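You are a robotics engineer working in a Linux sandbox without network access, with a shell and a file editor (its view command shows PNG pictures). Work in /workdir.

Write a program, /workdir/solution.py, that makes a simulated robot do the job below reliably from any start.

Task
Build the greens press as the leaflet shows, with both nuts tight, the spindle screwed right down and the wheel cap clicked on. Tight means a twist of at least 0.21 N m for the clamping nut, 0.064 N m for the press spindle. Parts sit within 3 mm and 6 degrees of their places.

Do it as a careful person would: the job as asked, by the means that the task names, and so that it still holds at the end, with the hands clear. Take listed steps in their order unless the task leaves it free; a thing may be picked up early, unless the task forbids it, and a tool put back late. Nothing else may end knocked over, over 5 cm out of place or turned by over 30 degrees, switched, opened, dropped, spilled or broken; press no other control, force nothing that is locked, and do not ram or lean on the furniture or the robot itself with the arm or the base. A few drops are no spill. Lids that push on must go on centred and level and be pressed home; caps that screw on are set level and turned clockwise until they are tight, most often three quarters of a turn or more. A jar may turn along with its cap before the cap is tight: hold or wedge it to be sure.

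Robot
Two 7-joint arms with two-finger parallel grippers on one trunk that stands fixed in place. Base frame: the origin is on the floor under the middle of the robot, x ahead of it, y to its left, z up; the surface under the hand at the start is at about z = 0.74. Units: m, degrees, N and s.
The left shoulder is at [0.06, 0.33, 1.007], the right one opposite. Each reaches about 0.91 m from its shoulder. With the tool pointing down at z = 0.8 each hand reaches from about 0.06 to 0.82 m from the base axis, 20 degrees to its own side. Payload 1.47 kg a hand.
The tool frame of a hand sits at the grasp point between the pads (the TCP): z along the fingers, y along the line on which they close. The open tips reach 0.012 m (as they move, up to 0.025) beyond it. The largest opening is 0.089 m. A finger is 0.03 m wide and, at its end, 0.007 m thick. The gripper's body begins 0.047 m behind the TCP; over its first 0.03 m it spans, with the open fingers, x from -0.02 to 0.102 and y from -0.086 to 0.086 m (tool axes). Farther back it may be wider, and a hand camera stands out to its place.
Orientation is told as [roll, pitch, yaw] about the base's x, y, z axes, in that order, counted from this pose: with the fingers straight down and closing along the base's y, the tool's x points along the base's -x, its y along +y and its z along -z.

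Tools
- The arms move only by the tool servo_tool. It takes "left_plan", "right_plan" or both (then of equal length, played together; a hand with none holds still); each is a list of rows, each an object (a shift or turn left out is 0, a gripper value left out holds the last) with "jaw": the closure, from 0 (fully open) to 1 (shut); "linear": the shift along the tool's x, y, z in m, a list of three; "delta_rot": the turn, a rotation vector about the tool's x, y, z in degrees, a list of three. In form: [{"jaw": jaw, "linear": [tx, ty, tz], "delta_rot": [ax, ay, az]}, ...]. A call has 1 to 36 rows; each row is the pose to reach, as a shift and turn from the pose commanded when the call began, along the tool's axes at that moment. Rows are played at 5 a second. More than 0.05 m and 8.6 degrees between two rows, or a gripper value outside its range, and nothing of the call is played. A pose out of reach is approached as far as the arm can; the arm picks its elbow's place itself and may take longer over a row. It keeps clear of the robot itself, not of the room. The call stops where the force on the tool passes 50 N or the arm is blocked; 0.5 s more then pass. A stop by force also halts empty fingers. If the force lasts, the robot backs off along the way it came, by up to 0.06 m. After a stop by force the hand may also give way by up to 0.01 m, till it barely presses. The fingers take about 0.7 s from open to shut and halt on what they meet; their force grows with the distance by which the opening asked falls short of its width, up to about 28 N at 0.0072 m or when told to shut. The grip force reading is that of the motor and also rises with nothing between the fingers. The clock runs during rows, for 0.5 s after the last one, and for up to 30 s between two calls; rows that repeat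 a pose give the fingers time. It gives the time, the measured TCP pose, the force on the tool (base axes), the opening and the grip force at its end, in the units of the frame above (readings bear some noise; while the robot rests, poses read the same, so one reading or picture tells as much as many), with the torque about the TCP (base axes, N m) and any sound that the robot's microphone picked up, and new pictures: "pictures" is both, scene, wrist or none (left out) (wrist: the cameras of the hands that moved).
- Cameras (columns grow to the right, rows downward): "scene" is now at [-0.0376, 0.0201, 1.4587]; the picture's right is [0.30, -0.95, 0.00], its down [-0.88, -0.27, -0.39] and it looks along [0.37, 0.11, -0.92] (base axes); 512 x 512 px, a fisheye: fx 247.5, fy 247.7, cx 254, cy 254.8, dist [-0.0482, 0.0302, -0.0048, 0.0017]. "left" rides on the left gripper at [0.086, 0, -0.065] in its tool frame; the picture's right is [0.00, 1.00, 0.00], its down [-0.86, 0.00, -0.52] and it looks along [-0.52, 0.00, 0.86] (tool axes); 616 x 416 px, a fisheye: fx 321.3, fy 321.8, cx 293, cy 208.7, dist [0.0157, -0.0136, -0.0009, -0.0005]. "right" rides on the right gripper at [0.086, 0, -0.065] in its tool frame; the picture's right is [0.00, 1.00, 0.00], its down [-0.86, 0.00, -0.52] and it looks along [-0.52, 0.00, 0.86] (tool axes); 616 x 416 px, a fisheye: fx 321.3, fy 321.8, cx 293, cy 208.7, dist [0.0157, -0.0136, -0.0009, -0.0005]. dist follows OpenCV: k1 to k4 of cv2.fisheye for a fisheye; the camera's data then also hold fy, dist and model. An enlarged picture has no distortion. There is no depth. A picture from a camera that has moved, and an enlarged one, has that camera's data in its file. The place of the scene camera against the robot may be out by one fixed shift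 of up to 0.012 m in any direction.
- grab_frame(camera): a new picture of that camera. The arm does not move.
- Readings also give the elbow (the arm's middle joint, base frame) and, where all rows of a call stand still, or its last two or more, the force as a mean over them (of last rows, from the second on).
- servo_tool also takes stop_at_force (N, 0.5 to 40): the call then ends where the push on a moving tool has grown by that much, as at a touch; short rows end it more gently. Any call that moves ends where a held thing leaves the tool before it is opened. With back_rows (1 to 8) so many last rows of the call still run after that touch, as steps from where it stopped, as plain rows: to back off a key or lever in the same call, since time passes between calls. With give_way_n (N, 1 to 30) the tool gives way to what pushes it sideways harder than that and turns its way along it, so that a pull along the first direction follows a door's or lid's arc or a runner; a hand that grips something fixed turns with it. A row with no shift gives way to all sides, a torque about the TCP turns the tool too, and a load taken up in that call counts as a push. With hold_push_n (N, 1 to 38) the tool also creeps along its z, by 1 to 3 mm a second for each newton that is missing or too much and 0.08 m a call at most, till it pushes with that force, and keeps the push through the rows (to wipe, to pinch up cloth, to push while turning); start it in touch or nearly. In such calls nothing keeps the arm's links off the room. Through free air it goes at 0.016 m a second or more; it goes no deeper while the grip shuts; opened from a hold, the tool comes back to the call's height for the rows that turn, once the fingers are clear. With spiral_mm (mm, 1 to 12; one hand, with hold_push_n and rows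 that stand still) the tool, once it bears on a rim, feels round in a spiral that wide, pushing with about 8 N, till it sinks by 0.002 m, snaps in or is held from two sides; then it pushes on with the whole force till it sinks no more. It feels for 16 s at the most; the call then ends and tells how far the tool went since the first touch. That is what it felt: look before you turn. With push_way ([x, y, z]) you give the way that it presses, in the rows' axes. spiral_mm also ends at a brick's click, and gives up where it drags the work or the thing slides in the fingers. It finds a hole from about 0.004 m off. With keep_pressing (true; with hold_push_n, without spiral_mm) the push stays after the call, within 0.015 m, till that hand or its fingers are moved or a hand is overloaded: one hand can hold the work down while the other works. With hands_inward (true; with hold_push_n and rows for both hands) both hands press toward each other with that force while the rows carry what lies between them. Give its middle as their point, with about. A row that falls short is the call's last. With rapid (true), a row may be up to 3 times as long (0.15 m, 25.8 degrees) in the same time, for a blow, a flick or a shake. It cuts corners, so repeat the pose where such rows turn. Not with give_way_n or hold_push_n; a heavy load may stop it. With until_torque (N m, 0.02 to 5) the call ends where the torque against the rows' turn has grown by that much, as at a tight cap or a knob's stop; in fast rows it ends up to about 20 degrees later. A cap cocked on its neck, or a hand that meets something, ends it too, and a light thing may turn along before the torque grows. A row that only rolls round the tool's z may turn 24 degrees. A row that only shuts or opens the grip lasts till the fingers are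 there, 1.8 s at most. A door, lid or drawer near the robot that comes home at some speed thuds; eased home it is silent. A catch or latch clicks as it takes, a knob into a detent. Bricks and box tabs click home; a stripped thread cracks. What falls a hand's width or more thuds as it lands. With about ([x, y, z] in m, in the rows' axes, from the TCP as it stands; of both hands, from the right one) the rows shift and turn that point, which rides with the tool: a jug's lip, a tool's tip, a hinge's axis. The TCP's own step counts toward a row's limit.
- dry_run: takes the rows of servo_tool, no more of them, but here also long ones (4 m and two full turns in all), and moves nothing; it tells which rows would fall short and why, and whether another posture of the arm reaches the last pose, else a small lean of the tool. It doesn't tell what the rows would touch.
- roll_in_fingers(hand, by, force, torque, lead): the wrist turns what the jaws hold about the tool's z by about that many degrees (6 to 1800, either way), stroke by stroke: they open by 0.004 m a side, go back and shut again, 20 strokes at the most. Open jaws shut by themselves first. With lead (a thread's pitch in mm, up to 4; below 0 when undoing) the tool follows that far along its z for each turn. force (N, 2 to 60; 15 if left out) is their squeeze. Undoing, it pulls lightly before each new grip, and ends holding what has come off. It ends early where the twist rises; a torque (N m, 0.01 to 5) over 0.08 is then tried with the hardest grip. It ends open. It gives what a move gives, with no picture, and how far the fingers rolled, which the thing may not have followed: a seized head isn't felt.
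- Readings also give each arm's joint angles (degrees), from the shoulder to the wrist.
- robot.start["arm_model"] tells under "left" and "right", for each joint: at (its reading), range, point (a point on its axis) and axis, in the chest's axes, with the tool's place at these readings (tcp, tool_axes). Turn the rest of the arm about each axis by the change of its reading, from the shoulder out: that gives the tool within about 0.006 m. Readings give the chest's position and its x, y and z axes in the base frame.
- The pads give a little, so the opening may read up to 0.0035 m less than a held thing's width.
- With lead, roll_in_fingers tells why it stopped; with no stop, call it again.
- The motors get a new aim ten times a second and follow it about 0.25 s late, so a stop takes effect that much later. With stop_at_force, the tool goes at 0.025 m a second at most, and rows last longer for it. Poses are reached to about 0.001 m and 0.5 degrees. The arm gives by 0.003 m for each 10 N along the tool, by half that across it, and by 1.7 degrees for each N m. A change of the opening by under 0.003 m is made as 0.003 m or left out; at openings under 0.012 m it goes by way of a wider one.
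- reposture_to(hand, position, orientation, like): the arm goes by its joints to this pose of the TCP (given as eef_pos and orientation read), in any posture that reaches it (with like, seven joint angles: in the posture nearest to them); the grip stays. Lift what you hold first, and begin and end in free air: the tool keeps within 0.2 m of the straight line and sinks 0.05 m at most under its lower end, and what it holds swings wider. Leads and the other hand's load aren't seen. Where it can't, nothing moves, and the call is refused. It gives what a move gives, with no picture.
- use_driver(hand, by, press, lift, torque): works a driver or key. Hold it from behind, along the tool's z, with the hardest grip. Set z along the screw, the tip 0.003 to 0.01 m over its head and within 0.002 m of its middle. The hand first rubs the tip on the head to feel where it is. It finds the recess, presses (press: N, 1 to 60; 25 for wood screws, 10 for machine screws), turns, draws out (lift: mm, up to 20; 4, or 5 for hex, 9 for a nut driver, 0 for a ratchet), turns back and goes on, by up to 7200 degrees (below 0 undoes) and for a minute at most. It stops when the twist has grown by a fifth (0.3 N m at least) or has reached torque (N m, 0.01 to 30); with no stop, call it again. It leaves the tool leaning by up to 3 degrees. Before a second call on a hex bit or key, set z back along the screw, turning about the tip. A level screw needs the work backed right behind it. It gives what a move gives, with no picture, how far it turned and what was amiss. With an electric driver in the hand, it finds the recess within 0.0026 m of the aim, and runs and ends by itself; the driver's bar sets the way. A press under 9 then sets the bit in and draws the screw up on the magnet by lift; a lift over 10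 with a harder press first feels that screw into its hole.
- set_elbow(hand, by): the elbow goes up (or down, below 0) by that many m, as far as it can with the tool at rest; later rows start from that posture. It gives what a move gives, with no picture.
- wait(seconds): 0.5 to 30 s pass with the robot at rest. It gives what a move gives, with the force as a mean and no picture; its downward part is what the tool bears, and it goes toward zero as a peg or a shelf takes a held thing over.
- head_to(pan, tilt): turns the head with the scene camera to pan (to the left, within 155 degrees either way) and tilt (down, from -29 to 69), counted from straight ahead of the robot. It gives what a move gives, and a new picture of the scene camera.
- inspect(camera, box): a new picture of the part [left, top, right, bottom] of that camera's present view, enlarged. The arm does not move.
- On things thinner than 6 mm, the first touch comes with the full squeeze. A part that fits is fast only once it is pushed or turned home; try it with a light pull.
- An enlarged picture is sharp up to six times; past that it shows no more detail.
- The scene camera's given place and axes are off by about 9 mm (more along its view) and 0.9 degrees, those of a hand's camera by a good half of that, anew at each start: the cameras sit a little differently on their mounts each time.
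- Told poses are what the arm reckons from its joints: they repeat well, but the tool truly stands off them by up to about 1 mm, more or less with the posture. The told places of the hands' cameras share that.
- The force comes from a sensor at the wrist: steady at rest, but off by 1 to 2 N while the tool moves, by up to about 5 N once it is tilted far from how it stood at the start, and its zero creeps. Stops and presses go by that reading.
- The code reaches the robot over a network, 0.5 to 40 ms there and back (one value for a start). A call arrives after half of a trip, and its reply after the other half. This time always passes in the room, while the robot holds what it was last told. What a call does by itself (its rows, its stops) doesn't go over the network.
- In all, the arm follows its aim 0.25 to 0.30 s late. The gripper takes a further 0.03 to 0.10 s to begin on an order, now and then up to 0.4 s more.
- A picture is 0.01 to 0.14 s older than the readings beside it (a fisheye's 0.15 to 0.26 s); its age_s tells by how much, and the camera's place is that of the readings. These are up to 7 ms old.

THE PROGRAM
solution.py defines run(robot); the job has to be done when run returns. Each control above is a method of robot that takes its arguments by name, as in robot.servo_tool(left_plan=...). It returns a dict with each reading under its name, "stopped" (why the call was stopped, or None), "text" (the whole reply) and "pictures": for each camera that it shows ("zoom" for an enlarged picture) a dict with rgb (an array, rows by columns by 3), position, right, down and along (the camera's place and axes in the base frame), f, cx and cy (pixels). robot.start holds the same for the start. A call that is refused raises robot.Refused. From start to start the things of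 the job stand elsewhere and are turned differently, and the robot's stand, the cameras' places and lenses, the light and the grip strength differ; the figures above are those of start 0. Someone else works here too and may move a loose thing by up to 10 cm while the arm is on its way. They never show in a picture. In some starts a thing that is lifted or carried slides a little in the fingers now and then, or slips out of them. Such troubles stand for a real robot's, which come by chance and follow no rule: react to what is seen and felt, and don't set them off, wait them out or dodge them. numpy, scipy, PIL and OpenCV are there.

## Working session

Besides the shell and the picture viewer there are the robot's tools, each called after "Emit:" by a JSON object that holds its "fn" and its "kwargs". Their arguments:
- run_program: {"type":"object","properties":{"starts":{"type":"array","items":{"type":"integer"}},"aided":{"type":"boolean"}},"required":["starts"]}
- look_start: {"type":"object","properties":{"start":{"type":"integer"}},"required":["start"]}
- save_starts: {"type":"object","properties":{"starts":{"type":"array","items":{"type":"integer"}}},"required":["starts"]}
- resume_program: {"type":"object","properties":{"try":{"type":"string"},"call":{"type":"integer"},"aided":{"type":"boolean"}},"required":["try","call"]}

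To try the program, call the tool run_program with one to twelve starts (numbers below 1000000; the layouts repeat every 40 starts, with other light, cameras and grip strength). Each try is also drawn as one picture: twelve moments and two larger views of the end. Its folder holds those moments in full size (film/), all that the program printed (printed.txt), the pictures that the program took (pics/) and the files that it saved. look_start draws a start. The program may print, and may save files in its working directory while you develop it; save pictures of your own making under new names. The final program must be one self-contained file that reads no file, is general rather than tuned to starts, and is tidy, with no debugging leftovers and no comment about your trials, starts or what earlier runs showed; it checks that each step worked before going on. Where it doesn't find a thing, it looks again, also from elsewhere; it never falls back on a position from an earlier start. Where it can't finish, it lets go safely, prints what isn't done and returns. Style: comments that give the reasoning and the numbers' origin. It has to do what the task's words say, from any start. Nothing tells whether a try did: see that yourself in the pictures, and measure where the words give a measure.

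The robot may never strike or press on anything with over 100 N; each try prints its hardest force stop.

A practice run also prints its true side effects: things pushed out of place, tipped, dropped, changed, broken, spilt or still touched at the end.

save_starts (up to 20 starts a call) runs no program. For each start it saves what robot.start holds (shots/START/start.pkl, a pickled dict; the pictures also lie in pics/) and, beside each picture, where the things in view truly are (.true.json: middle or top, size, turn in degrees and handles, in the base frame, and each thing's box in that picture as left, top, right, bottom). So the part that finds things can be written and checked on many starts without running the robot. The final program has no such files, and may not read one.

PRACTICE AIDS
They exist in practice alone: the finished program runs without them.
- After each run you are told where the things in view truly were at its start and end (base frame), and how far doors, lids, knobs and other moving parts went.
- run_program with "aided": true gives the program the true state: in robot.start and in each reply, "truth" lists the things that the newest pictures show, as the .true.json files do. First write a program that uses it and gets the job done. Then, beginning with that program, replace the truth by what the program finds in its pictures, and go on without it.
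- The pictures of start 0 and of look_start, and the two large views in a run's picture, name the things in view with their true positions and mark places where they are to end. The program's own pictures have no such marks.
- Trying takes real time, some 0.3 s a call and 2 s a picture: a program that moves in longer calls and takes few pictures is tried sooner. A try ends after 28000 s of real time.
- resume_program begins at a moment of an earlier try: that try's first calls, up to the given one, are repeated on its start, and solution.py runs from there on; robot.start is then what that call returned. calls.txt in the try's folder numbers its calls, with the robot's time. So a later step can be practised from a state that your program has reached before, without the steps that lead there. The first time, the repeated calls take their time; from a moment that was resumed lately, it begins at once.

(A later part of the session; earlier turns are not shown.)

```bash
cd /workdir; cat src/p1_geom* src/p2_shapes*
```

```text
import math
from itertools import product

import cv2
import numpy as np
from scipy.ndimage import maximum_filter1d, minimum_filter1d
from scipy.optimize import least_squares
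from scipy.spatial.transform import Rotation

MM = 0.001
TABLE = 0.74        # height of the table top, from the robot's description


# --------------------------------------------------------------------------
# Poses are 4 x 4 matrices in the base frame; angles are in degrees.
# --------------------------------------------------------------------------

def frame(position=(0, 0, 0), axes=np.eye(3)):
    pose = np.eye(4)
    pose[:3, :3], pose[:3, 3] = axes, position
    return pose


def turn(order, *angles):
    """Turns about the moving axes named in `order`, as a pose."""
    pose = np.eye(4)
    for axis, angle in zip(order, angles):
        i, j = {"X": (1, 2), "Y": (2, 0), "Z": (0, 1)}[axis]
        step, cos, sin = np.eye(4), math.cos(math.radians(angle)), math.sin(math.radians(angle))
        step[i, i], step[i, j], step[j, i], step[j, j] = cos, -sin, sin, cos
        pose = pose @ step
    return pose


def shift(x=0.0, y=0.0, z=0.0):
    return frame((x, y, z))


def standing(x, y, z=TABLE, yaw=0.0):
    return shift(x, y, z) @ turn("Z", yaw)


def small(step):
    """The pose made of a shift (step[:3]) and a rotation vector (step[3:])."""
    return frame(step[:3], Rotation.from_rotvec(step[3:], degrees=True).as_matrix())


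def as_step(pose):
    return np.r_[pose[:3, 3], Rotation.from_matrix(pose[:3, :3]).as_rotvec(degrees=True)]


def inverse(pose):
    return frame(-pose[:3, :3].T @ pose[:3, 3], pose[:3, :3].T)


def carry(pose, points):
    return np.asarray(points, float) @ pose[:3, :3].T + pose[:3, 3]


def bearing(vector):
    return math.degrees(math.atan2(vector[1], vector[0]))


def heading(angle):
    return np.array([math.cos(math.radians(angle)), math.sin(math.radians(angle)), 0.0])


def wrap(angle, period=360.0):
    return (angle + period / 2) % period - period / 2


def lean(pose):
    """How far the z axis of a pose is from upright."""
    return float(np.degrees(np.arccos(np.clip(pose[2, 2], -1, 1))))


def apart(a, b):
    """Distance between two poses, seen from above."""
    return float(np.linalg.norm(a[:2, 3] - b[:2, 3]))


# --------------------------------------------------------------------------
# Shapes. The same models serve to find a part in a picture and to keep the
# hand clear of it.
# --------------------------------------------------------------------------

class Solid:
    """A section swept along z. All sizes are given in mm.

    The section is a point (which gives round things), a box with the half
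    sides `box`, or a six-lobed star. `profile` lists (z, growth): the section
    grows outward by that much at that height, which also makes chamfers.
    A solid that isn't `drawn` is only an obstacle; it may `slant` along x."""

    def __init__(self, profile, box=None, lobes=0.0, at=(0, 0), hole=False, drawn=True, slant=0.0):
        self.z, self.grow = np.array(profile, float).T * MM
        self.box = None if box is None else np.array(box) * MM
        self.lobes, self.at = lobes * MM, np.array(at) * MM
        self.hole, self.drawn, self.slant = hole, drawn, slant

    def distance(self, points):
        """Roughly the distance of points from the surface; negative inside."""
        z = points[..., 2]
        x, y = points[..., 0] - self.at[0] - self.slant * z, points[..., 1] - self.at[1]
        if self.box is not None:
            side = np.maximum(np.abs(x) - self.box[0], np.abs(y) - self.box[1])
        else:
            side = np.hypot(x, y)
            if self.lobes:
                side = side - self.lobes * np.cos(6 * np.arctan2(y, x))
        side = side - np.interp(z, self.z, self.grow)
        # A hole is open at each end that lies in an outer face.
        if not (self.hole and self.z[0] < MM):
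            side = np.maximum(side, self.z[0] - z)
        return side if self.hole else np.maximum(side, z - self.z[-1])

    def scatter(self):
        """Random points in and about the solid, one in 8 cubic mm."""
        half = self.grow.max() + (np.full(2, self.lobes) if self.box is None else self.box)
        low, high = np.r_[self.at - half, self.z[0]], np.r_[self.at + half, self.z[-1]]
        return np.random.default_rng(0).uniform(low, high, (int(np.prod(high - low) / 8e-9), 3))

    def curves(self, eye, spacing):
        """Its edges and its outline as seen from `eye`, as lines of points."""
        def line(a, b):
            return np.linspace(a, b, max(3, int(np.linalg.norm(np.subtract(b, a)) / spacing)))

        centre = np.r_[self.at, 0.0]
        signs = np.array([(1, 1), (-1, 1), (-1, -1), (1, -1), (1, 1)])
        rings = list(zip(self.z, self.grow))
        for z, grow in rings:
            if self.box is not None:
                corners = np.c_[signs * (self.box + grow), np.full(5, z)] + centre
                yield from (line(a, b) for a, b in zip(corners, corners[1:]))
            elif grow > 0:
                angle = np.linspace(0, 2 * np.pi, max(16, int(2 * np.pi * grow / spacing)))
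                r = grow + self.lobes * np.cos(6 * angle)
                yield np.c_[r * np.cos(angle), r * np.sin(angle), np.full(len(r), z)] + centre
        to_eye = (eye - centre)[:2]
        for (z0, r0), (z1, r1) in zip(rings, rings[1:]):
            if z1 - z0 < 3 * MM or self.lobes or self.hole:
                continue
            if self.box is not None:
                for sign in signs[:4]:
                    yield line(np.r_[sign * (self.box + r0), z0],
                               np.r_[sign * (self.box + r1), z1]) + centre
            elif np.linalg.norm(to_eye) > max(r0, r1):
                opening = np.degrees(np.arccos(r0 / np.linalg.norm(to_eye)))
                for sign in (-1, 1):
                    way = heading(bearing(to_eye) + sign * opening)
                    yield line(way * r0 + (0, 0, z0), way * r1 + (0, 0, z1)) + centre


class Shape:
    """A thing made of solids, with its origin in the middle of its underside.

    period: the turn about z after which it is the same again; 0 if it is round.
    rests: the poses, counted from the table top, in which it is laid out.
    pinches: the places where it may be gripped.
    falls, rescues: further poses in which it may land if it is dropped, and grips for those."""

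    def __init__(self, name, colour, period, solids, rests=(np.eye(4),), pinches=(), falls=(), rescues=()):
        self.name, self.colour, self.period, self.solids = name, colour, period, solids
        self.rests, self.pinches, self.falls, self.rescues = rests, pinches, falls, rescues
        full = [s for s in solids if not s.hole]
        self.height = max(s.z[-1] for s in full)
        self.radius = max(np.linalg.norm(np.abs(s.at) + s.box + s.grow.max()) if s.box is not None
                          else np.linalg.norm(s.at) + s.grow.max() + s.lobes for s in full)
        # Points inside it: they stand for its bulk, and a picture shows its colour there.
        cloud = np.vstack([s.scatter() for s in full if s.drawn])
        self.body = np.random.default_rng(0).permutation(cloud[self.distance(cloud) < 0])[:300]
        self.flip = shift(z=self.height) @ turn("X", 180)
        self.reversible = self.distance(carry(self.flip, self.body)).max() < 0.6 * MM
        # The points on which it may rest.
        self.rims = np.vstack([(0, 0, 0), (0, 0, self.height),
                               *(curve for s in full for curve in s.curves(np.zeros(3), 5 * MM))])

    def yaws(self, pose, step):
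        """Turns about the vertical that move its ends by `step`, until it looks the same again."""
        level = abs(pose[2, 2]) > 0.99
        size = self.radius if level else max(self.radius, self.height / 2)
        return np.arange(0, max(1, self.period) if level else 360, np.clip(np.degrees(step / size), 3, 20))

    def distance(self, points):
        result = np.inf
        for solid in self.solids:       # a hole cuts the solids listed before it
            own = solid.distance(points)
            result = np.maximum(result, -own) if solid.hole else np.minimum(result, own)
        return result

    def hides(self, points, eye):
        """Which points (in the shape's frame) the shape hides from the eye."""
        rays = eye - points
        length = np.linalg.norm(rays, axis=1, keepdims=True)
        rays = rays / length
        # Only the stretch of each ray within the shape's bounding ball is walked.
        middle, ball = (0, 0, self.height / 2), np.hypot(self.radius, self.height / 2)
        nearest = np.sum((middle - points) * rays, axis=1, keepdims=True)
        half = np.sqrt(np.maximum(0, ball ** 2 + nearest ** 2 - np.sum(
            (middle - points) ** 2, axis=1, keepdims=True)))
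        first, last = np.clip(nearest - half, 0, length), np.clip(nearest + half, 0, length)
        hidden = (last > first)[:, 0]
        if hidden.any():
            steps = (first + (last - first) * np.linspace(0.06, 1, 50) ** 2)[hidden]
            walked = points[hidden, None] + rays[hidden, None] * steps[..., None]
            hidden[hidden] = (self.distance(walked) < -0.08 * MM).any(axis=1)
        return hidden

    def edges(self, eye, spacing):
        """Points on the edges that the eye sees, and the edges' directions."""
        curves = [c for s in self.solids if s.drawn for c in s.curves(eye, spacing)]
        points = np.vstack([(c[1:] + c[:-1]) / 2 for c in curves])
        ways = np.vstack([np.diff(c, axis=0) for c in curves])
        keep = (np.abs(self.distance(points)) < 0.3 * MM) & ~self.hides(points, eye)
        return points[keep], ways[keep] / np.linalg.norm(ways[keep], axis=1, keepdims=True)


def barrel(radius, z0, z1, chamfer=0.0, **more):
    """A cylinder whose upper edge is chamfered."""
    top = [(z1 - chamfer, radius), (z1, radius - chamfer)] if chamfer else [(z1, radius)]
    return Solid([(z0, radius)] + top, **more)


def brick(length, width, z0, z1, **more):
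    return Solid([(z0, 0), (z1, 0)], box=(length / 2, width / 2), **more)


def bore(radius, z0, z1, chamfer=0.0, **more):
    """A round hole. It overshoots a little so that it leaves no skin."""
    return barrel(radius, z0 - 0.1, z1 + 0.1, -chamfer, hole=True, **more)


def slot(side, z0, z1):
    return brick(side, side, z0 - 0.1, z1 + 0.1, hole=True)


class Pinch:
    """A grip across `width` on the line through (x, y), closing along y. All in mm.

    The tips stay above the height `low`, and the part lies `bite` deep between the
    pads. This is told in the frame `base`, in which the hand comes from above.
    The grip can be repeated every `every` degrees round the part's axis. A part
    that is gripped haphazardly may be wider by `play`."""

    def __init__(self, width, low, bite, x=0, y=0, every=15, base=np.eye(4), play=0):
        self.width, self.low, self.bite, self.at = width * MM, low * MM, bite * MM, (x * MM, y * MM)
        self.spins, self.base, self.play = range(0, 360, every), base, play * MM


def lying(height, tip=90.0, middle=0.0):
    """A part tipped over by `tip` degrees; the point `middle` mm up its axis is `height` mm high."""
    return shift(z=height * MM) @ turn("Y", tip) @ shift(z=-middle * MM)


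def by_rim(thickness, middle, radius):
    """Grips on the edge of a disc that stands on it; `middle` mm up the axis is half its thickness."""
    return [Pinch(thickness, radius - 10, 8, base=shift(z=middle * MM) @ turn("XZ", 90, way)) for way in (0, 180)]


def squat(width, height, waist, every=15, spin=0, reversible=False, falls=()):
    """How a small part may land, on its side or its head, and the grips for that."""
    side, head = lying(width / 2, 90, waist) @ turn("Z", spin), lying(height, 180)
    rescues = [Pinch(across, low, width / 2 - low, every=every, base=inverse(side) @ turn("Z", way))
               for way, across in ((0, width), (90, height), (180, width), (270, height))
               for low in (1.5, width / 2 - 6)]
    if reversible:
        return {"falls": [side], "rescues": rescues}
    return {"falls": [side, head, *falls], "rescues": rescues + [Pinch(width, 1.5, 5, every=every, base=head)]}


# The sizes (mm) were measured in enlarged pictures of the parts.
ROD_X = 105
STAND = Shape("press stand", "metal", 180, [
    brick(260, 170, 0, 10),
    *[Solid([(10, 5), (160, 5), (161, 4), (180, 4), (181, 3)], at=(x, 0)) for x in (-ROD_X, ROD_X)],
    *[Solid([(10, 5), (12, 5), (20, 0.5)], at=(x, y))
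      for x in (-57.8, 57.8) for y in (-57.8, 57.8)]])
# A flat pad bridges a curved wall, so these 3 mm walls grip like 4.6 mm ones.
DISH = Shape("drip dish", "white", 0, [barrel(75, 0, 28), bore(72, 4, 28)],
             pinches=[Pinch(4.6, 7, 10, y=y) for y in (-72.7, 72.7)])
CUP = Shape("strainer cup", "metal", 0, [barrel(68, 0, 60), bore(65, 4, 60)],
            pinches=[Pinch(4.8, 30, 12, y=y) for y in (-65.6, 65.6)])
TRIVET = Shape("cross trivet", "black", 90, [brick(137.6, 11.5, 0, 11.8), brick(11.5, 137.6, 0, 11.8)],
               pinches=[Pinch(12, 1.5, 5, x=x, every=90) for x in (-26, 26)])
PLATE = Shape("press plate", "white", 0, [barrel(62, 0, 6.3), barrel(12, 6.3, 74.6)],
              pinches=[Pinch(24, 46, 12)], falls=[lying(50, 126, 6.3)], rescues=by_rim(6.3, 3.15, 62))
SLEEVE = Shape("long sleeve", "black", 0, [barrel(11, 0, 110, 0.6), bore(5.4, 0, 110, 0.9)],
               rests=[shift(z=8 * MM)], falls=[lying(11, 90, 55)],
               pinches=[Pinch(22, 76, 12), Pinch(22, 62, 6), Pinch(22, 62, 3)])
BEAM = Shape("cross beam", "green", 180, [
    brick(250, 39.9, 0.3, 11.9), slot(25.2, 0.3, 11.9),
    *[bore(5.85, 0.3, 11.9, at=(x, 0)) for x in (-ROD_X, ROD_X)]],
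             pinches=[Pinch(40, low, bite, x=x, every=180)
                      for low, bite in ((1.5, 5), (5.5, 2)) for x in (0, -50, 50)])
SPACER = Shape("short spacer", "white", 0, [barrel(11, 0, 16), bore(6, 0, 16)],
               pinches=[Pinch(22, 2, 7)], **squat(22, 16, 8, reversible=True))
BUSH = Shape("square bush", "brass", 90, [brick(24, 24, 0, 10), brick(36, 36, 10, 26), bore(7, 0, 26)],
             pinches=[Pinch(36, 12, 7, every=90)], **squat(36, 26, 18, every=90, falls=[lying(10, 56)]))
WASHER = Shape("thick washer", "brass", 0, [barrel(13, 0, 8.2, 0.5), bore(4.7, 0, 8.2, 0.5)],
               pinches=[Pinch(26, 1.5, 3)], **squat(26, 8.2, 4.1, reversible=True))
NUT = Shape("clamping nut", "red", 60,
            [barrel(9, 0, 5), barrel(15.6, 5, 17, 0.8, lobes=1.25), bore(4.3, 0, 17)],
            pinches=[Pinch(29.6, 3, 7, every=60)], **squat(31.5, 17, 11, spin=30))
# How the spindle's square is turned matters only once the wheel has to go on it.
SHAFT = [barrel(6.9, 0, 52), barrel(15.5, 52, 67, 0.8), barrel(4, 85, 94, 1)]
SPINDLE = Shape("press spindle", "metal", 0, SHAFT + [barrel(7, 67, 85, drawn=False)],
                rests=[lying(15.7, 80, 52), np.eye(4)],
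                pinches=[Pinch(31.5, 54, 9), Pinch(31.5, 44, 11), Pinch(31.5, 44, 6),
                         Pinch(15, 9.5, 4, base=shift(z=59.5 * MM) @ turn("X", 90))])
SQUARED_SPINDLE = Shape("press spindle", "metal", 90, SHAFT + [brick(11.8, 11.8, 67, 85)])
WHEEL = Shape("hand wheel", "red", 90,
              [barrel(50, 0.9, 10.6), bore(39, 0, 10.6), brick(80, 7.8, 2, 8.9), brick(7.8, 80, 2, 8.9),
               barrel(15, 0.9, 18), slot(13.1, 0, 18)],
              pinches=[Pinch(24, 11, 3, every=90)],     # in line with the spokes the hub grips as 24 mm
              falls=[lying(18, 180), lying(50, 90, 6)],
              rescues=[Pinch(14, 2, 10, y=y, every=90, base=lying(18, 180) @ turn("Z", 45))
                       for y in (-43, 43)] + by_rim(9.7, 5.75, 50))
CAP = Shape("wheel cap", "black", 0, [Solid([(0, 12), (12.4, 12), (15, 0)])],
            pinches=[Pinch(24, 2.5, 4.5)], **squat(24, 15, 7))
BLOCK = Shape("spindle block", "wood", 90, [brick(56, 56, 0, 40), bore(7.9, 4, 40)])
# The part of the rack that one sleeve stands on.
PEG = Shape("rack peg", "wood", 0, [barrel(32, 0, 8), barrel(4, 8, 48)])
# An A3 page that leans back by 30 degrees, away from the robot. Of its base only the front is seen.
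LEAFLET = Shape("leaflet", "metal", 180,
                [brick(40, 420, 0, 3), brick(192, 418, 0, 3, at=(77, 0), drawn=False),
                 brick(60, 418, 3, 260, at=(11, 0), drawn=False, slant=0.577)],
                rests=[turn("Z", -90)])


class Thing:
    def __init__(self, shape, pose):
        self.shape, self.pose = shape, pose

    def middle(self):
        return carry(self.pose, (0, 0, self.shape.height / 2))

    def points(self):
        return carry(self.pose, self.shape.body)

    def foot(self):
        """The point under its middle, at the height of its underside."""
        return np.r_[self.middle()[:2], carry(self.pose, self.shape.rims)[:, 2].min()]

    def hides(self, points, eye):
        back = inverse(self.pose)
        return self.shape.hides(carry(back, points), carry(back, eye))

    def likely_turns(self, most):
        """The turns about the vertical that are worth trying in a search."""
        upright_and_round = self.shape.period == 0 and abs(self.pose[2, 2]) > 0.99
        return (0,) if upright_and_round else np.linspace(-most, most, 1 + 2 * int(np.ceil(most / 4)))

    def distance(self, points):
        return self.shape.distance(carry(inverse(self.pose), points))

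    def gap(self, things):
        return min(thing.distance(self.points()).min() for thing in things)

    def overlaps(self, other, share=0.1):
        """Whether the other one takes up this share of its room."""
        return (other.distance(self.points()) < 0.5 * MM).mean() > share

    def sunk(self, things, offset):
        """The share of it that would be in the table or these things if it were shifted so (mm)."""
        points = self.points() + np.multiply(offset, MM)
        return (np.min([points[:, 2] - TABLE] + [thing.distance(points) for thing in things], axis=0) < 0).mean()

    def has_room(self, things):
        """Whether it can be there beside these things, if a pose may be 3 mm out."""
        near = [thing for thing in things if self.gap([thing]) < 6 * MM]
        return any(self.sunk(near, offset) < 0.015 for offset in product((0, -3, 3), (0, -3, 3), (0, 1, 4, -2)))


def clearance(balls, things):
    """The smallest gap between balls (x, y, z, radius) and the table or these things."""
    gap = (balls[:, 2] - balls[:, 3]).min() - TABLE
    for thing in things:
        bound = np.hypot(thing.shape.radius, thing.shape.height / 2)
        near = balls[np.linalg.norm(balls[:, :3] - thing.middle(), axis=1) - balls[:, 3] < bound + gap]
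        if len(near):
            gap = min(gap, (thing.distance(near[:, :3]) - near[:, 3]).min())
    return gap


def hand_balls(opening):
    """Balls (x, y, z, radius) that fill the hand, in the tool's frame; sizes from pictures of it.

    The fingers are true to size. The rest is some 5 mm stouter than it is."""
    face, tip = opening / 2 / MM, tip_length(opening) / MM
    finger = ([(x, face + 3.5, tip - 3.5, 3.5) for x in (-11.5, -5.7, 0, 5.7, 11.5)]
              + [(x, face + 6.5, tip - z, 6.5) for x in (-8.5, 0, 8.5) for z in (13, 22, 31, 40)]
              + [(x, face + y, tip - z, 9) for x in (-9, 9)
                 for y, z in ((9, 50), (18, 52), (28, 58), (37, 66), (32, 78))]
              + [(0, 32, -72, 25), (0, 24, -100, 35), (0, 14, -140, 45)])
    rest = [(0, 0, -72, 25), (0, 0, -185, 48), (0, 0, -240, 58), (0, 50, -160, 28), (-42, 0, -85, 22),
            (-42, 0, -108, 22), (94, 0, -78, 29), (65, 0, -100, 22), (40, 0, -120, 22)]
    return np.vstack([finger, np.multiply(finger, (1, -1, 1, 1)), rest]) * MM


def tip_length(opening):
    """How far the fingertips reach beyond the TCP; they swing on 55 mm links."""
    return float(np.sqrt(0.055 ** 2 - (opening / 2 - 0.009) ** 2) - 0.0305)


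def carry_balls(pose, balls):
    return np.c_[carry(pose, balls[:, :3]), balls[:, 3]]
```

```bash
cd /workdir; cat src/p5_arm* src/p6_plan*; cat dev/h_base.py dev/h_job.py dev/h_lim.py dev/lg.sh dev/ov.py dev/idt.py
```

```text
# --------------------------------------------------------------------------
# The arms
# --------------------------------------------------------------------------

OPEN = 0.089            # the largest opening
FLIP = turn("X", 180)   # from upright axes to those of a tool that points down
UPPER_ARM, FOREARM, FLANGE = 0.298, 0.351, 0.247      # from the arm model; the last is behind the TCP
REACH = 0.92            # from a shoulder to the fingertips
SHORTEST, LONGEST = 0.26, 0.642     # shoulder to wrist: folded and stretched, with a reserve
MOST_ROLL = 110         # of the forearm; beyond that the wrist would rather bend backward, and wind up
MARGIN = 0.02           # kept from everything on the way; the arm cuts corners by half of that
CRUISE = TABLE + 0.16   # an empty hand goes above any loose part, in case one has been moved


class Trouble(Exception):
    """A step went wrong; it may be tried again."""


def hand_pose(position, camera_way, tilt=0.0, roll=0.0):
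    """A tool pose, told by the bearing from the fingers to the hand camera.

    A positive tilt swings the fingers toward that bearing, which lifts the camera."""
    return shift(*position) @ turn("ZYX", camera_way, -tilt, roll) @ FLIP


class Arm:
    def __init__(self, robot, side):
        self.robot, self.side = robot, side
        self.sign = 1 if side == "left" else -1
        self.shoulder = np.array([0.06, 0.33 * self.sign, 1.007])
        self.heard = []                         # the sounds that came with its moves
        self.read(robot.start)
        self.lens = View(robot.start["pictures"][side])
        self.mount = inverse(self.pose) @ self.lens.told
        self.fix = np.eye(4)                    # from the told camera pose to the true one
        self.table_hue = None                   # as this camera sees it
        self.misses = []                        # the poses in which something went wrong
        self.load, self.grip = None, None       # the thing held, and its pose in the tool's frame
        self.found = None                       # how it lay before, on the origin
        self.held_width = 0.0                   # the opening when it was gripped
        self.grip_support = 0.0                 # how well a picture then matched that pose

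    def read(self, reply):
        """Take in the readings of a reply. Returns why the arm stopped early, if it did."""
        roll, pitch, yaw = reply[self.side + "_orientation"]
        self.pose = (shift(*reply[self.side + "_eef_pos"]) @ turn("ZYX", yaw, pitch, roll)
                     @ turn("Y", 180))
        self.width = reply[self.side + "_width"]
        self.force = np.array(reply[self.side + "_contact_force"])
        self.joints = np.array(reply[self.side + "_joint angles"])
        self.reply = reply
        self.heard += [line for line in reply["text"].splitlines() if line.startswith("heard")]
        return reply["stopped"]

    # ---- reach

    def wrist(self, pose):
        """The wrist's centre: 76 mm inward of the flange (from the arm model)."""
        along = pose[:3, 2]
        flange = pose[:3, 3] - FLANGE * along
        inward = -heading(self.outward(flange))
        inward -= along * np.dot(inward, along)
        return flange + 0.076 * inward / (np.linalg.norm(inward) + 1e-9)

    def outward(self, point):
        return bearing(np.asarray(point) - self.shoulder)

    def stretch(self, pose):
        return float(np.linalg.norm(self.wrist(pose) - self.shoulder))

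    def in_reach(self, pose):
        """The pose, with the fingers swung outward by a few degrees if the arm is too short otherwise."""
        axis = heading(self.outward(pose[:3, 3]) - 90)
        leaned = (frame(pose[:3, 3], (small(np.r_[0, 0, 0, axis * angle]) @ pose)[:3, :3]) for angle in range(10))
        return next((pose for pose in leaned if self.stretch(pose) < LONGEST), pose)

    def wrist_joints(self, pose):
        """How far the forearm rolls, the wrist bends and the hand twists, with the elbow up."""
        span = self.wrist(pose) - self.shoulder
        stretch = np.linalg.norm(span)
        # The forearm's axis dips under the line from shoulder to wrist.
        dip = 0.22 + np.arccos(min(1, (stretch ** 2 + FOREARM ** 2 - UPPER_ARM ** 2) / (2 * stretch * FOREARM)))
        forearm = turn("ZY", bearing(span), np.degrees(dip - np.arcsin(span[2] / stretch)))[:3, :3]
        ahead, aside, up = pose[:3, 2] @ forearm
        bend = np.degrees(np.arccos(ahead))
        if bend < 15:       # an almost straight wrist does without the roll, as the elbow gives way
            return 0, bend, abs(bearing(forearm[:, 2] @ pose[:3, :3]))
        return abs(bearing((-up, aside))), bend, abs(bearing(forearm[:, 0] @ pose[:3, :3]))

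    def strain(self, pose):
        """How awkward a pose is, from about 0 (easy) to 3; infinite if it is out of reach."""
        stretch = self.stretch(pose)
        # Close in, the wrist would meet the trunk; further across, the other shoulder.
        ahead, aside, _ = carry(pose, (0, 0, -FLANGE))
        if not SHORTEST < stretch < LONGEST or ahead < 0.15 + 0.3 * max(0, -aside * self.sign):
            return np.inf
        roll, bend, twist = self.wrist_joints(pose)
        if roll > MOST_ROLL or twist > 150:     # the joints end at 175 degrees, and the elbow may stand aside
            return np.inf
        return (twist / 150) ** 2 + max(0, stretch - 0.59) / 0.04 + max(0, 20 - bend) / 40

    def cost(self, pose):
        """The strain, plus a penalty for a hand that doesn't point down."""
        _, tilt, roll = np.abs(self.angles(pose))
        return np.inf if max(tilt, roll) > 75 else self.strain(pose) + tilt / 70 + roll / 30

    def failures(self, pose):
        """How often things went wrong within 15 mm and 30 degrees of this pose, at any height."""
        return sum(apart(pose, miss) < 15 * MM and np.abs(pose - miss)[:3, :3].max() < 0.5 for miss in self.misses)

    def failed(self, pose, what):
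        """The trouble to raise; next time another way is preferred."""
        self.misses.append(pose)
        return Trouble(what)

    def bulk(self):
        """The hand as it is now, in the terms that `balls` takes."""
        return (self.width,) if self.load is None else (self.width, self.load.shape, self.grip)

    def balls(self, pose, opening, shape=None, grip=None):
        """Balls that fill the hand, the forearm and the load, in the base frame."""
        wrist = self.wrist(pose)
        parts = [carry_balls(pose, hand_balls(opening)),
                 [(*wrist + (self.shoulder - wrist) * share, 0.06) for share in (0, 0.15, 0.3, 0.45)]]
        if shape is not None:
            parts.append(np.c_[carry(pose @ grip, shape.body), np.zeros(len(shape.body))])
        return np.vstack(parts)

    # ---- paths

    def angles(self, pose):
        """Camera bearing, tilt and roll. The last joint is at mid range with the
        camera pointing outward, so the bearing is counted from there."""
        axes, middle = pose @ FLIP, self.outward(pose[:3, 3])
        tilt, roll = np.degrees([np.arcsin(np.clip(axes[2, 0], -1, 1)), np.arctan2(axes[2, 1], axes[2, 2])])
        return np.array([middle + wrap(bearing(axes[:3, 0]) - middle), tilt, roll])

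    def line(self, start, end, step=0.03):
        """Rows from one pose to another; a row may be 50 mm and 8.6 degrees long."""
        a, b = self.angles(start), self.angles(end)
        count = int(max(1, np.ceil(np.linalg.norm(end[:3, 3] - start[:3, 3]) / step),
                        np.ceil(np.abs(b - a).sum() / 7)))
        return [hand_pose(start[:3, 3] + (end[:3, 3] - start[:3, 3]) * i / count,
                          *(a + (b - a) * i / count)) for i in range(1, count + 1)]

    def raised(self, pose, things, margin, *hand):
        """The pose lifted until the hand (opening, load, grip) is clear of everything."""
        balls, lift = self.balls(pose, *hand), 0.0
        while (gap := clearance(balls + (0, 0, lift, 0), things)) < margin:
            lift += max(margin - gap, 4 * MM)
        return shift(z=lift) @ pose

    def route(self, goal, things, *hand):
        """Rows that lead to the goal over whatever is in the way, or None.

        Far out the arm can neither rise nor turn much, so it may draw in first. And a tilted
        hand may have to point down while it turns, or the forearm would roll over."""
        def drawn_in(pose, limit, most):
            excess = np.linalg.norm((pose[:3, 3] - self.shoulder)[:2]) - limit
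            way, *slopes = self.angles(pose)
            return hand_pose(pose[:3, 3] - max(0, excess) * heading(self.outward(pose[:3, 3])),
                             way, *np.clip(slopes, -most, most))

        for limit, most in product((1.0, 0.66, 0.58, 0.5, 0.42), (90, 10)):
            stops = [self.pose, drawn_in(self.pose, limit, most), drawn_in(goal, limit, most), goal]
            path = [self.pose] + [pose for a, b in zip(stops, stops[1:]) if not np.allclose(a, b)
                                 for pose in self.line(a, b)]
            gone = np.r_[0, np.cumsum([apart(a, b) for a, b in zip(path, path[1:])])]
            left, first, last = gone[-1] - gone, self.pose[2, 3], goal[2, 3]
            if len(hand) > 1:       # a load goes low, so that it comes to no harm if it falls
                level = np.max([first - gone, last - left, np.full(len(path), min(first, last))], axis=0)
            else:
                level = np.maximum(np.linspace(first, last, len(path)),
                                   np.minimum(np.minimum(first + gone, last + left), CRUISE))
            path = [shift(z=z - pose[2, 3]) @ pose for z, pose in zip(level, path)]
            lifts = np.array([self.raised(pose, things, MARGIN, *hand)[2, 3] for pose in path]) - level
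            # Be up one row before each obstacle, and don't dive between two of them.
            needs = maximum_filter1d(np.where(lifts > 0, level + lifts, 0), 3)
            level = np.maximum(level, np.minimum(np.maximum.accumulate(needs),
                                                 np.maximum.accumulate(needs[::-1])[::-1]))
            path = [self.pose, *(self.in_reach(shift(z=z - pose[2, 3]) @ pose) for z, pose in zip(level, path)), goal]
            rows = [pose for a, b in zip(path, path[1:]) if not np.allclose(a, b, atol=1e-5)
                    for pose in self.line(a, b, 0.04)]
            if all(self.stretch(pose) < LONGEST + 4 * MM
                   and (most < 90 or self.wrist_joints(pose)[0] < MOST_ROLL + 5) for pose in rows):
                return rows + [goal]
        return None

    # ---- moving

    def play(self, poses, opening=None, **options):
        """Run through these poses. Returns why the arm stopped early, if it did.

        Rows are counted from the measured pose, so that no error is carried along."""
        while poses:
            steps = []
            for pose in poses[:36]:     # a call takes 36 rows, and turns of under half a circle
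                steps.append(as_step(inverse(self.pose) @ pose))
                if np.linalg.norm(steps[-1][3:]) > 150:
                    break
            rows = [{"linear": s[:3].tolist(), "delta_rot": s[3:].tolist()} for s in steps]
            if opening is not None:
                rows[0]["jaw"] = float(np.clip(1 - opening / OPEN, 0, 1))
            if stopped := self.read(self.robot.servo_tool(**{self.side + "_plan": rows}, **options)):
                return stopped
            last, poses = poses[len(rows) - 1], poses[len(rows):]
            miss = np.abs(as_step(inverse(last) @ self.pose))
            if poses and (miss[:3].max() > 5 * MM or miss[3:].sum() > 1.5):
                return "the arm fell short"
        return None

    def move(self, target, step=0.03, **options):
        rows = self.line(self.pose, target, step)
        return self.play(rows + rows[-1:], **options)

    def set_jaws(self, opening):
        self.play([self.pose], opening)

    def push(self, force, **options):
        """Press straight down with this force."""
        return self.play([self.pose] * 5, hold_push_n=force, push_way=(-self.pose[2, :3]).tolist(), **options)

    def holds(self, pinch):
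        """Whether the opening fits this grip; the pads give by up to 3.5 mm."""
        return max(pinch.width - 4.5 * MM, 0.5 * MM) < self.width < pinch.width + pinch.play + 4 * MM

    def lost_load(self):
        return self.width < self.held_width - 3 * MM

    def travel(self, goal, things, opening=None):
        """Go to a pose in free air, over whatever stands between."""
        hand = (max(self.width, opening or 0), *self.bulk()[1:])
        rows = self.route(goal, [thing for thing in things if thing is not self.load], *hand)
        if rows is None:
            raise self.failed(goal, f"the {self.side} hand finds no way")
        stopped = self.play(rows, opening)
        if not stopped and np.linalg.norm(self.pose[:3, 3] - goal[:3, 3]) > 2 * MM:
            stopped = self.move(goal)
        if self.load is not None and self.lost_load():
            raise Trouble(f"the {self.load.shape.name} has slipped out")
        if stopped or np.linalg.norm(self.pose[:3, 3] - goal[:3, 3]) > 5 * MM:
            raise self.failed(goal, f"the {self.side} hand didn't arrive: {stopped}")
        # The elbow drifts sideways as the hand turns, and in the end a shoulder joint would run out.
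        if abs(self.joints[2]) > 40:
            self.read(self.robot.set_elbow(hand=self.side, by=0.2))

    def twisted(self):
        """Whether the shoulder has flipped over, which leaves its joints close to their ends."""
        return abs(self.joints[2]) > 80

    def untwist(self):
        """Go to the same pose with the elbow up and the shoulder's joints near their middles."""
        self.read(self.robot.reposture_to(
            hand=self.side, position=self.reply[self.side + "_eef_pos"],
            orientation=self.reply[self.side + "_orientation"], like=[0, 25, 0, 85, 0, 80, 0]))

    def unwind(self):
        """Roll the last joint to the middle of its range; a pure roll may take 24 degrees a row."""
        angle = self.joints[6] * self.sign
        count = int(abs(angle) / 20) + 1
        self.play([self.pose @ turn("Z", angle * (i + 1) / count) for i in range(count)])

    # ---- seeing

    def view(self, picture):
        return View(picture, self.fix, carry_balls(self.pose, hand_balls(self.width)))

    def settle(self):
        """A picture is a quarter of a second old, and then the arm was still up to 1 mm short."""
        self.read(self.robot.wait(seconds=0.5))

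    def picture(self):
        self.settle()
        return self.view(self.robot.grab_frame(camera=self.side)["pictures"][self.side])

    def close_up(self, points, margin):
        """A picture of these points and a margin round them, enlarged as far as they fit into it."""
        self.lens.pose = self.pose @ self.mount @ self.fix
        pixels = self.lens.pixels(points)
        size = np.array(self.lens.rgb.shape[1::-1])
< truncated lines 281-412 >
...           costs = np.maximum(10, np.abs(leans - wanted)) / 15 + drops / (4 * MM) + awkward
                options += [(cost + costs[i], pick, tools[i], drops[i]) for i in np.argsort(costs)[:3]]
    for _, pick, tool, drop in sorted(options, key=lambda option: option[0]):
        if pick.fits(things):
            arm, foot = pick.arm, Thing(shape, tool @ inverse(pick.hold)).foot()
            poses = [spot @ standing(0, 0, drop, way) @ shift(*-foot) @ tool
                     for spot in spots for way in range(0, 360, 20)]
            for pose in sorted(poses, key=lambda pose: arm.cost(pose) + arm.failures(pose)):
                end = Thing(shape, pose @ inverse(pick.hold))
                if all(np.isfinite(arm.cost(stop)) and clearance(arm.balls(stop, pick.opening), things) > 0
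                       for stop in (pose, pose @ way_back(shape))) and end.gap(things) > 0.01:
                    return pick, end.pose
    return None

# ---------------- dev harness
import pickle,time,os,traceback,sys
np.set_printoptions(precision=4,suppress=True,linewidth=200)
_print=print
def print(*a,**k):
    with open('log.txt','a') as f: _print(*a,file=f)
def say(*a): _print(*a); print(*a)
STEP_T=[time.time()]; STEP_LIMIT=1e9
class Spy:
    def __init__(s,r,verbose=0): s.r=r; s.start=r.start; s.Refused=r.Refused; s.n=0; s.verbose=verbose; s.jmax=np.zeros(7); s.truth=None
    def __getattr__(s,name):
        f=getattr(s.r,name)
        def g(**k):
            if time.time()-STEP_T[0]>STEP_LIMIT: say('STEP TIMEOUT'); raise KeyboardInterrupt
            rep=f(**k); s.n+=1
            if rep.get('truth'): s.truth=rep['truth']
            for side in ('left','right'):
                if side+'_joint angles' in rep: s.jmax=np.maximum(s.jmax,np.abs(rep[side+'_joint angles']))
            if name not in ('grab_frame','inspect','wait','set_elbow') and (s.verbose or rep.get('stopped') or 'reach' in rep['text'] or 'hold_push_n' in k or name!='servo_tool'):
                side=k.get('hand') or ('left' if 'left_plan' in k else 'right')
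                extra=[l for l in rep['text'].split('\n') if not l.startswith(('left_','right_','t:','chest','head pan','left joints allow','right joints allow'))]
                print('   #%d %s %s'%(s.n,name[:5],side[0]),{a:b for a,b in k.items() if 'plan' not in a and a not in('push_way','hand')},'z%.1f'%((rep.get(side+'_eef_pos',[0,0,TABLE])[2]-TABLE)*1e3),'F',rep.get(side+'_contact_force'),'w',rep.get(side+'_width'),' | '.join(extra).replace('the commanded pose now lies on the row\'s line, as far along as the tool got','').replace('the force on the tool changed by as much as was asked','FORCE').replace('hand out of reach, approached as far as the arm can','SHORT')[:330],rep.get(side+'_joint angles') if 'reach' in rep['text'] else '')
            return rep
        return g
PICS=[0]
def draw(view,items,name):
    im=view.rgb.copy()
    for shape,pose in items:
        p,w=view.edges(shape,pose)
        if not len(p): continue
        px,n=view.outline(inverse(view.pose)@pose,p,w); off,cl=view.nearest_edges(px,n,3)
        for q,o,c in zip(px,off,cl): cv2.circle(im,(int(q[0]*16),int(q[1]*16)),16,(0,255,0) if c>.2 and abs(o)<1.5 else (255,0,255),-1,cv2.LINE_AA,4)
    PICS[0]+=1; cv2.putText(im,'%d %s'%(PICS[0],name),(4,18),0,.6,(255,255,0),2)
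    cv2.imwrite('o%03d.jpg'%PICS[0],im[...,::-1])
def packv(v): return {k:x for k,x in v.__dict__.items() if k not in('tone','colours','hidden_by','open')}
def unpackv(d):
    v=View.__new__(View); v.__dict__.update(d); v.tone=cv2.GaussianBlur(np.log(v.rgb.astype(np.float32)+30),(0,0),.8); v.hidden_by=[]
    v.correct(inverse(v.told)@v.pose); return v
SHAPES={v.name:v for v in list(globals().values()) if isinstance(v,Shape) and v is not SQUARED_SPINDLE}
LOOKS=[]; CALL=None
def mm(a,b):
    d=np.r_[(a[:3,3]-b[:3,3])*1e3,Rotation.from_matrix(a[:3,:3]@b[:3,:3].T).as_rotvec(degrees=True)]
    return '[%.1f %.1f %.1f|%.1f %.1f %.1f]'%tuple(d)
_measure=Workplace.measure
def measure(self,views,thing,*a,**k):
    pose,sup=_measure(self,views,thing,*a,**k); who=sys._getframe(1).f_code.co_name
    for view in views:
        draw(view,[(thing.shape,pose)],who+' %.2f'%sup)
        LOOKS.append((PICS[0],who,packv(view),thing.shape.name,thing.pose,pose,sup,[(t.shape.name,t.pose) for t in view.hidden_by]))
    print('  o%d %s %s %s %.2f'%(PICS[0],who,thing.shape.name.split()[-1],mm(pose,thing.pose),sup))
    return pose,sup
Workplace.measure=measure
_feel=Workplace.feel_load
def feel(self,arm,view):
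    g=arm.pose@arm.grip; r=_feel(self,arm,view)
    if r: print('    SLID',mm(arm.pose@arm.grip,g),'%.2f w%.1f'%(arm.grip_support,arm.width*1e3)); draw(view,[(arm.load.shape,arm.load.pose)],'slid')
    return r
Workplace.feel_load=feel
_cal=calibrate
def calibrate(views,thing,span):
    r=_cal(views,thing,span); print('  cal',thing.shape.name,as_step(r[0]),mm(r[1],thing.pose),r[2]); return r
def save_state(w,tag,extra=None):
    d=dict(n=w.robot.n,things=[(t.shape.name,t.pose,t in w.loose) for t in w.things],fix=[a.fix for a in w.arms],aim=[a.table_hue for a in w.arms],strays=[s.name for s in w.strays],rounds=w.rounds,extra=extra,
           load=[(w.things.index(a.load),a.grip,a.held_width,a.grip_support) if a.load is not None else None for a in w.arms],mount=[a.mount for a in w.arms],lens=[packv(a.lens) for a in w.arms])
    pickle.dump(d,open('state_%s.pkl'%tag,'wb')); print('STATE',tag,'call',w.robot.n)
    if w.survey is not None and not os.path.exists('survey.pkl'): pickle.dump([packv(v) for v in w.survey.views],open('survey.pkl','wb'))
def load_state(cls,robot,folder,tag):
    d=pickle.load(open('/workdir/runs/%s/state_%s.pkl'%(folder,tag),'rb'))
    st=dict(robot.start); st['pictures']=pickle.load(open('/workdir/shots/0/start.pkl','rb'))['pictures']
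    if 'left_eef_pos' not in st: st.update({k:v for k,v in robot.wait(seconds=.5).items() if k!='pictures'}); d['n']+=1
    robot.start=st; w=cls(robot); robot.n=CALL or d["n"]
    w.things=[Thing(SHAPES[n],p) for n,p,_ in d['things']]; w.loose=[t for t,(_,_,l) in zip(w.things,d['things']) if l]
    for a,f,aim,l,m,le in zip(w.arms,d['fix'],d['aim'],d['load'],d['mount'],d['lens']):
        a.fix,a.mount,a.lens,a.table_hue=f,m,unpackv(le),aim
        if l: a.load,a.grip,a.held_width,a.grip_support=w.things[l[0]],*l[1:]
    w.survey=Survey([unpackv(v) for v in pickle.load(open('/workdir/runs/%s/survey.pkl'%folder,'rb'))])
    w.strays={SHAPES[n] for n in d.get('strays',())}; w.rounds=d.get('rounds',0)
    for a in w.arms:
        if a.table_hue is None: a.table_hue=np.median([v.table_hue() for v in w.survey.views],axis=0)
    return w,d['extra']

RESUME=None      # (folder, tag)
STOP_AFTER=None
_run=run
T0=time.time()
def save_press(w,tag):
    save_state(w,tag,[w.things.index(t) for t in w.fitted])
    if w.survey is not None: pickle.dump([packv(v) for v in w.survey.views],open('survey%d.pkl'%w.rounds,'wb')) if not os.path.exists('survey%d.pkl'%w.rounds) else None
_fit_part=Press.fit_part
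def fit_part(self,step):
    i=STEPS.index(step); print('=== step',i,step.shape.name,'t%.0f'%(time.time()-T0),'call',self.robot.n)
    _fit_part(self,step); save_press(self,'%d'%i); STEP_T[0]=time.time()
    if STOP_AFTER==i: raise KeyboardInterrupt
Press.fit_part=fit_part
_take_stock=Press.take_stock
def take_stock(self):
    if RESUME: return
    _take_stock(self); save_press(self,'s')
    if STOP_AFTER=='s': raise KeyboardInterrupt
Press.take_stock=take_stock
_pick_out=Workplace.pick_out
def pick_out(self,shape,hints,least):
    if not os.path.exists('survey%d.pkl'%self.rounds): pickle.dump([packv(v) for v in self.survey.views],open('survey%d.pkl'%self.rounds,'wb'))
    n=len(self.things); _pick_out(self,shape,hints,least)
    t=self.things[n] if len(self.things)>n else None
    print('  found',shape.name,(t.pose[:3,3].round(3),round(lean(t.pose)),round(bearing(t.pose[:3,2] if lean(t.pose)>5 else t.pose[:3,0]))) if t else None,' '.join('%.2f'%s for s in DET[0][:3]))
Workplace.pick_out=pick_out
DET=[[]]; _detect=Survey.detect
def detect(self,*a):
    r=_detect(self,*a); DET[0]=[s for s,_ in r]; return r
Survey.detect=detect
def pp(p): return '(%.3f %.3f z%.0f lean%.0f b%.0f)'%(p[0,3],p[1,3],(p[2,3]-TABLE)*1e3,lean(p),bearing(p[:3,2] if 5<lean(p)<175 else p[:3,0]))
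def pm(t): m=t.middle(); return '(%.3f %.3f z%.0f lean%.0f b%.0f)'%(m[0],m[1],(m[2]-TABLE)*1e3,lean(t.pose),bearing(t.pose[:3,2] if 5<lean(t.pose)<175 else t.pose[:3,0]))
def tru(w,shape,near):
    t=w.robot.truth or []; t=t.get('things',[]) if isinstance(t,dict) else t
    t=[x for x in t if x['name']==shape.name]
    if not t: return ''
    x=min(t,key=lambda x:np.linalg.norm(np.array(x['centre'])-near))
    return 'TRUE (%.3f %.3f z%.0f tilt%s yaw%s)'%(x['centre'][0],x['centre'][1],(x['centre'][2]-TABLE)*1e3,x['tilt'],x['yaw'])
_sight=Workplace.sight
def sight(self,g):
    print(' pick',g.thing.shape.name,g.arm.side,pm(g.thing),g.arm.angles(g.pose).round(),'w%.0f'%(g.pinch.width*1e3),'roomy' if g.roomy else 'tight','t%.0f'%(time.time()-T0),'call',self.robot.n)
    r=_sight(self,g)
    if not r: print('   not as expected',pm(g.thing))
    return r
Workplace.sight=sight
_sd=Workplace.set_down
def set_down(self,arm,spot,opening,tumble=False):
    print(' set down',pp(spot),arm.angles(spot@inverse(arm.grip)).round(),'TUMBLE' if tumble else ''); return _sd(self,arm,spot,opening,tumble)
Workplace.set_down=set_down
_bc=Workplace.bring_closer
def bring_closer(self,part,seat,arm):
    if lean(part.pose)>1 and part.shape is not SPINDLE: save_press(self,'c%d'%self.robot.n)
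    return _bc(self,part,seat,arm)
Workplace.bring_closer=bring_closer
EXAMS=[]; _identify=identify; WP=[None]
def identify(views,shape,foot,hue,others):
    t=time.time(); r,sup=_identify(views,shape,foot,hue,others)
    for v in views: draw(v,[(shape,r)],'ident %s %.2f'%(shape.name,sup))
    tr=tru(WP[0],shape,foot)
    pickle.dump((shape.name,foot,hue,r,tr,[packv(v) for v in views],[(t.shape.name,t.pose) for t in others]),open('exam%03d.pkl'%PICS[0],'wb'))
    print('  o%d IDENT %s at %s -> %.2f'%(PICS[0],shape.name.split()[1],foot.round(3),sup),pm(Thing(shape,r)),tr,'%.0fs'%(time.time()-t)); return r,sup
_ex=Workplace.examine
def examine(self,part,least):
    WP[0]=self; r=_ex(self,part,least)
    if not r: print('   examine: no')
    return r
Workplace.examine=examine
_wd=Workplace.detect
def wdetect(self,shape,hints):
    t=time.time(); r=_wd(self,shape,hints)
    if shape in self.strays:
        save_press(self,'h%d'%self.rounds)
        print('  HUNT',shape.name,'%.0fs'%(time.time()-t),'round',self.rounds,' '.join('%.2f%s'%(s,pm(x)) for s,x in r[:5]))
    return r
Workplace.detect=wdetect
DROP=0.0; DROP_ONLY=None; DROPS=[0]; MAXDROPS=99
RNG=np.random.default_rng()
_play=Arm.play
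def play(self,poses,opening=None,**k):
    if (self.load is not None and sys._getframe(1).f_code.co_name=='travel' and len(poses)>2 and DROPS[0]<MAXDROPS and RNG.random()<DROP
            and (DROP_ONLY is None or self.load.shape.name in DROP_ONLY) and sys._getframe(4).f_code.co_name not in ('put_aside',) and self.load.shape.name not in DROPPED[-2:]):
        n=int(RNG.integers(1,min(13,len(poses)))); name=self.load.shape.name; DROPPED.append(name); DROPS[0]+=1
        rows=[as_step(inverse(self.pose)@p) for p in poses[:n+2]]
        rows=[{'linear':s[:3].tolist(),'delta_rot':s[3:].tolist()} for s in rows]; rows[n-1]['jaw']=float(np.clip(1-(self.width+.012)/OPEN,0,1))
        self.read(self.robot.servo_tool(**{self.side+'_plan':rows}))
        print('DROP',name,'row',n,pm(Thing(self.load.shape,self.pose@self.grip)))
        self.robot.wait(seconds=1); _play(self,[self.pose],0); return 'test drop'
    return _play(self,poses,opening,**k)
DROPPED=[]
Arm.play=play
_ls=Press.locate_stand
def locate_stand(self):
    _ls(self); p=self.fitted[0].pose; print('  stand',p[:2,3],'%.2f'%bearing(p[:3,0]))
Press.locate_stand=locate_stand
_ft=Press.feel_top
def feel_top(self,part,seat,force=0):
    r=_ft(self,part,seat,force); print('  top',part.shape.name,'%.1f (seat %.1f)'%(r*1e3,(seat[2,3]-TABLE)*1e3)); return r
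Press.feel_top=feel_top
_bring=Press.bring
def bring(self,step,goal):
    p=_bring(self,step,goal); print('  off',mm(p.pose,goal)); return p
Press.bring=bring
_fit=fit
def fit(views,shape,guess,*a):
    r=_fit(views,shape,guess,*a)
    if shape is SQUARED_SPINDLE and len(views)==2:
        for v in views: draw(v,[(shape,r[0])],'square')
        print('  o%d square z%.1f yaw %.1f %.2f'%(PICS[0],(r[0][2,3]-TABLE)*1e3,bearing(r[0][:3,0]),r[1]))
    return r
_T=Trouble.__init__
def _tr(self,*a): _T(self,*a); say('TROUBLE',*a)
Trouble.__init__=_tr
def run(robot):
    global Press,STEPS
    robot=Spy(robot); box=[]
    try:
        if RESUME:
            w,ex=load_state(Press,robot,*RESUME); w.fitted=[w.things[i] for i in ex]
            if len(ex)>16: w.fitted[16].shape=SQUARED_SPINDLE
            n=max(0,len(ex)-1)
            w.insist(w.take_stock)
            for step in STEPS[n:]: w.insist(w.fit_part,step)
            w.insist(w.hands_off)
        else: _run(robot)
    except KeyboardInterrupt: pass
    except Exception: say(traceback.format_exc())
    say('calls',robot.n,'t%.0f'%(time.time()-T0),'jmax',robot.jmax.round()); pickle.dump(LOOKS,open('looks.pkl','wb'))
STEP_LIMIT=2500
#!/bin/bash
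# filtered log of a run
grep -v "found\|STATE\|Mishap\| cal \|repos\|examine: no" /workdir/runs/$1/log.txt | cut -c1-${2:-170}
import sys,glob,cv2,numpy as np
d=glob.glob('/workdir/runs/%s*'%sys.argv[1])[0]; ids=[int(a) for a in sys.argv[2:]]
ims=[cv2.imread('%s/o%03d.jpg'%(d,i)) for i in ids]; n=min(4,len(ims)); H=420 if len(ims)>2 else 600
ims=[cv2.resize(i,None,fx=H/max(i.shape[:2]),fy=H/max(i.shape[:2]),interpolation=cv2.INTER_AREA) for i in ims]
ims=[np.pad(i,((0,H-i.shape[0]),(0,H-i.shape[1]),(0,0))) for i in ims]
while len(ims)%n: ims.append(ims[0]*0)
cv2.imwrite('/tmp/v.png',np.vstack([np.hstack(ims[i:i+n]) for i in range(0,len(ims),n)]))
exec(open('/workdir/dev/st.py').read())
import re,time
def pm(t): m=t.middle(); return '(%.3f %.3f z%.0f l%.0f)'%(m[0],m[1],(m[2]-TABLE)*1e3,lean(t.pose))
def ev(f):
    name,foot,hue,r,tr,vs,hb=pickle.load(open(f,'rb')); shape=SHAPES[name]; views=[unpack(v) for v in vs]; others=[Thing(SHAPES[n],p) for n,p in hb]
    for v in views: v.hidden_by=others
    t=time.time(); pose,sup=identify(views,shape,foot,hue,others)
    m=re.match(r'TRUE \((\S+) (\S+) z(\S+) tilt(\S+)',tr); tag='?'
    if m:
        x,y,z,tl=map(float,m.groups()); there=np.hypot(x-foot[0],y-foot[1])<.04; ok=np.linalg.norm(Thing(shape,pose).middle()-(x,y,TABLE+z/1e3))<.006
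        tag=('ok' if ok else 'WRONG') if there else 'absent'
    print(f.split('/')[-2][2:].replace('start',''),f[-7:-4],name.split()[1],'%.2f'%sup,tag,pm(Thing(shape,pose)),'was' if r is not None else 'none',tr[5:].split(' yaw')[0] if tag=='WRONG' else '','%.0fs'%(time.time()-t),flush=True)
if __name__=='__main__':
    for f in sys.argv[1:]: ev(f)
```

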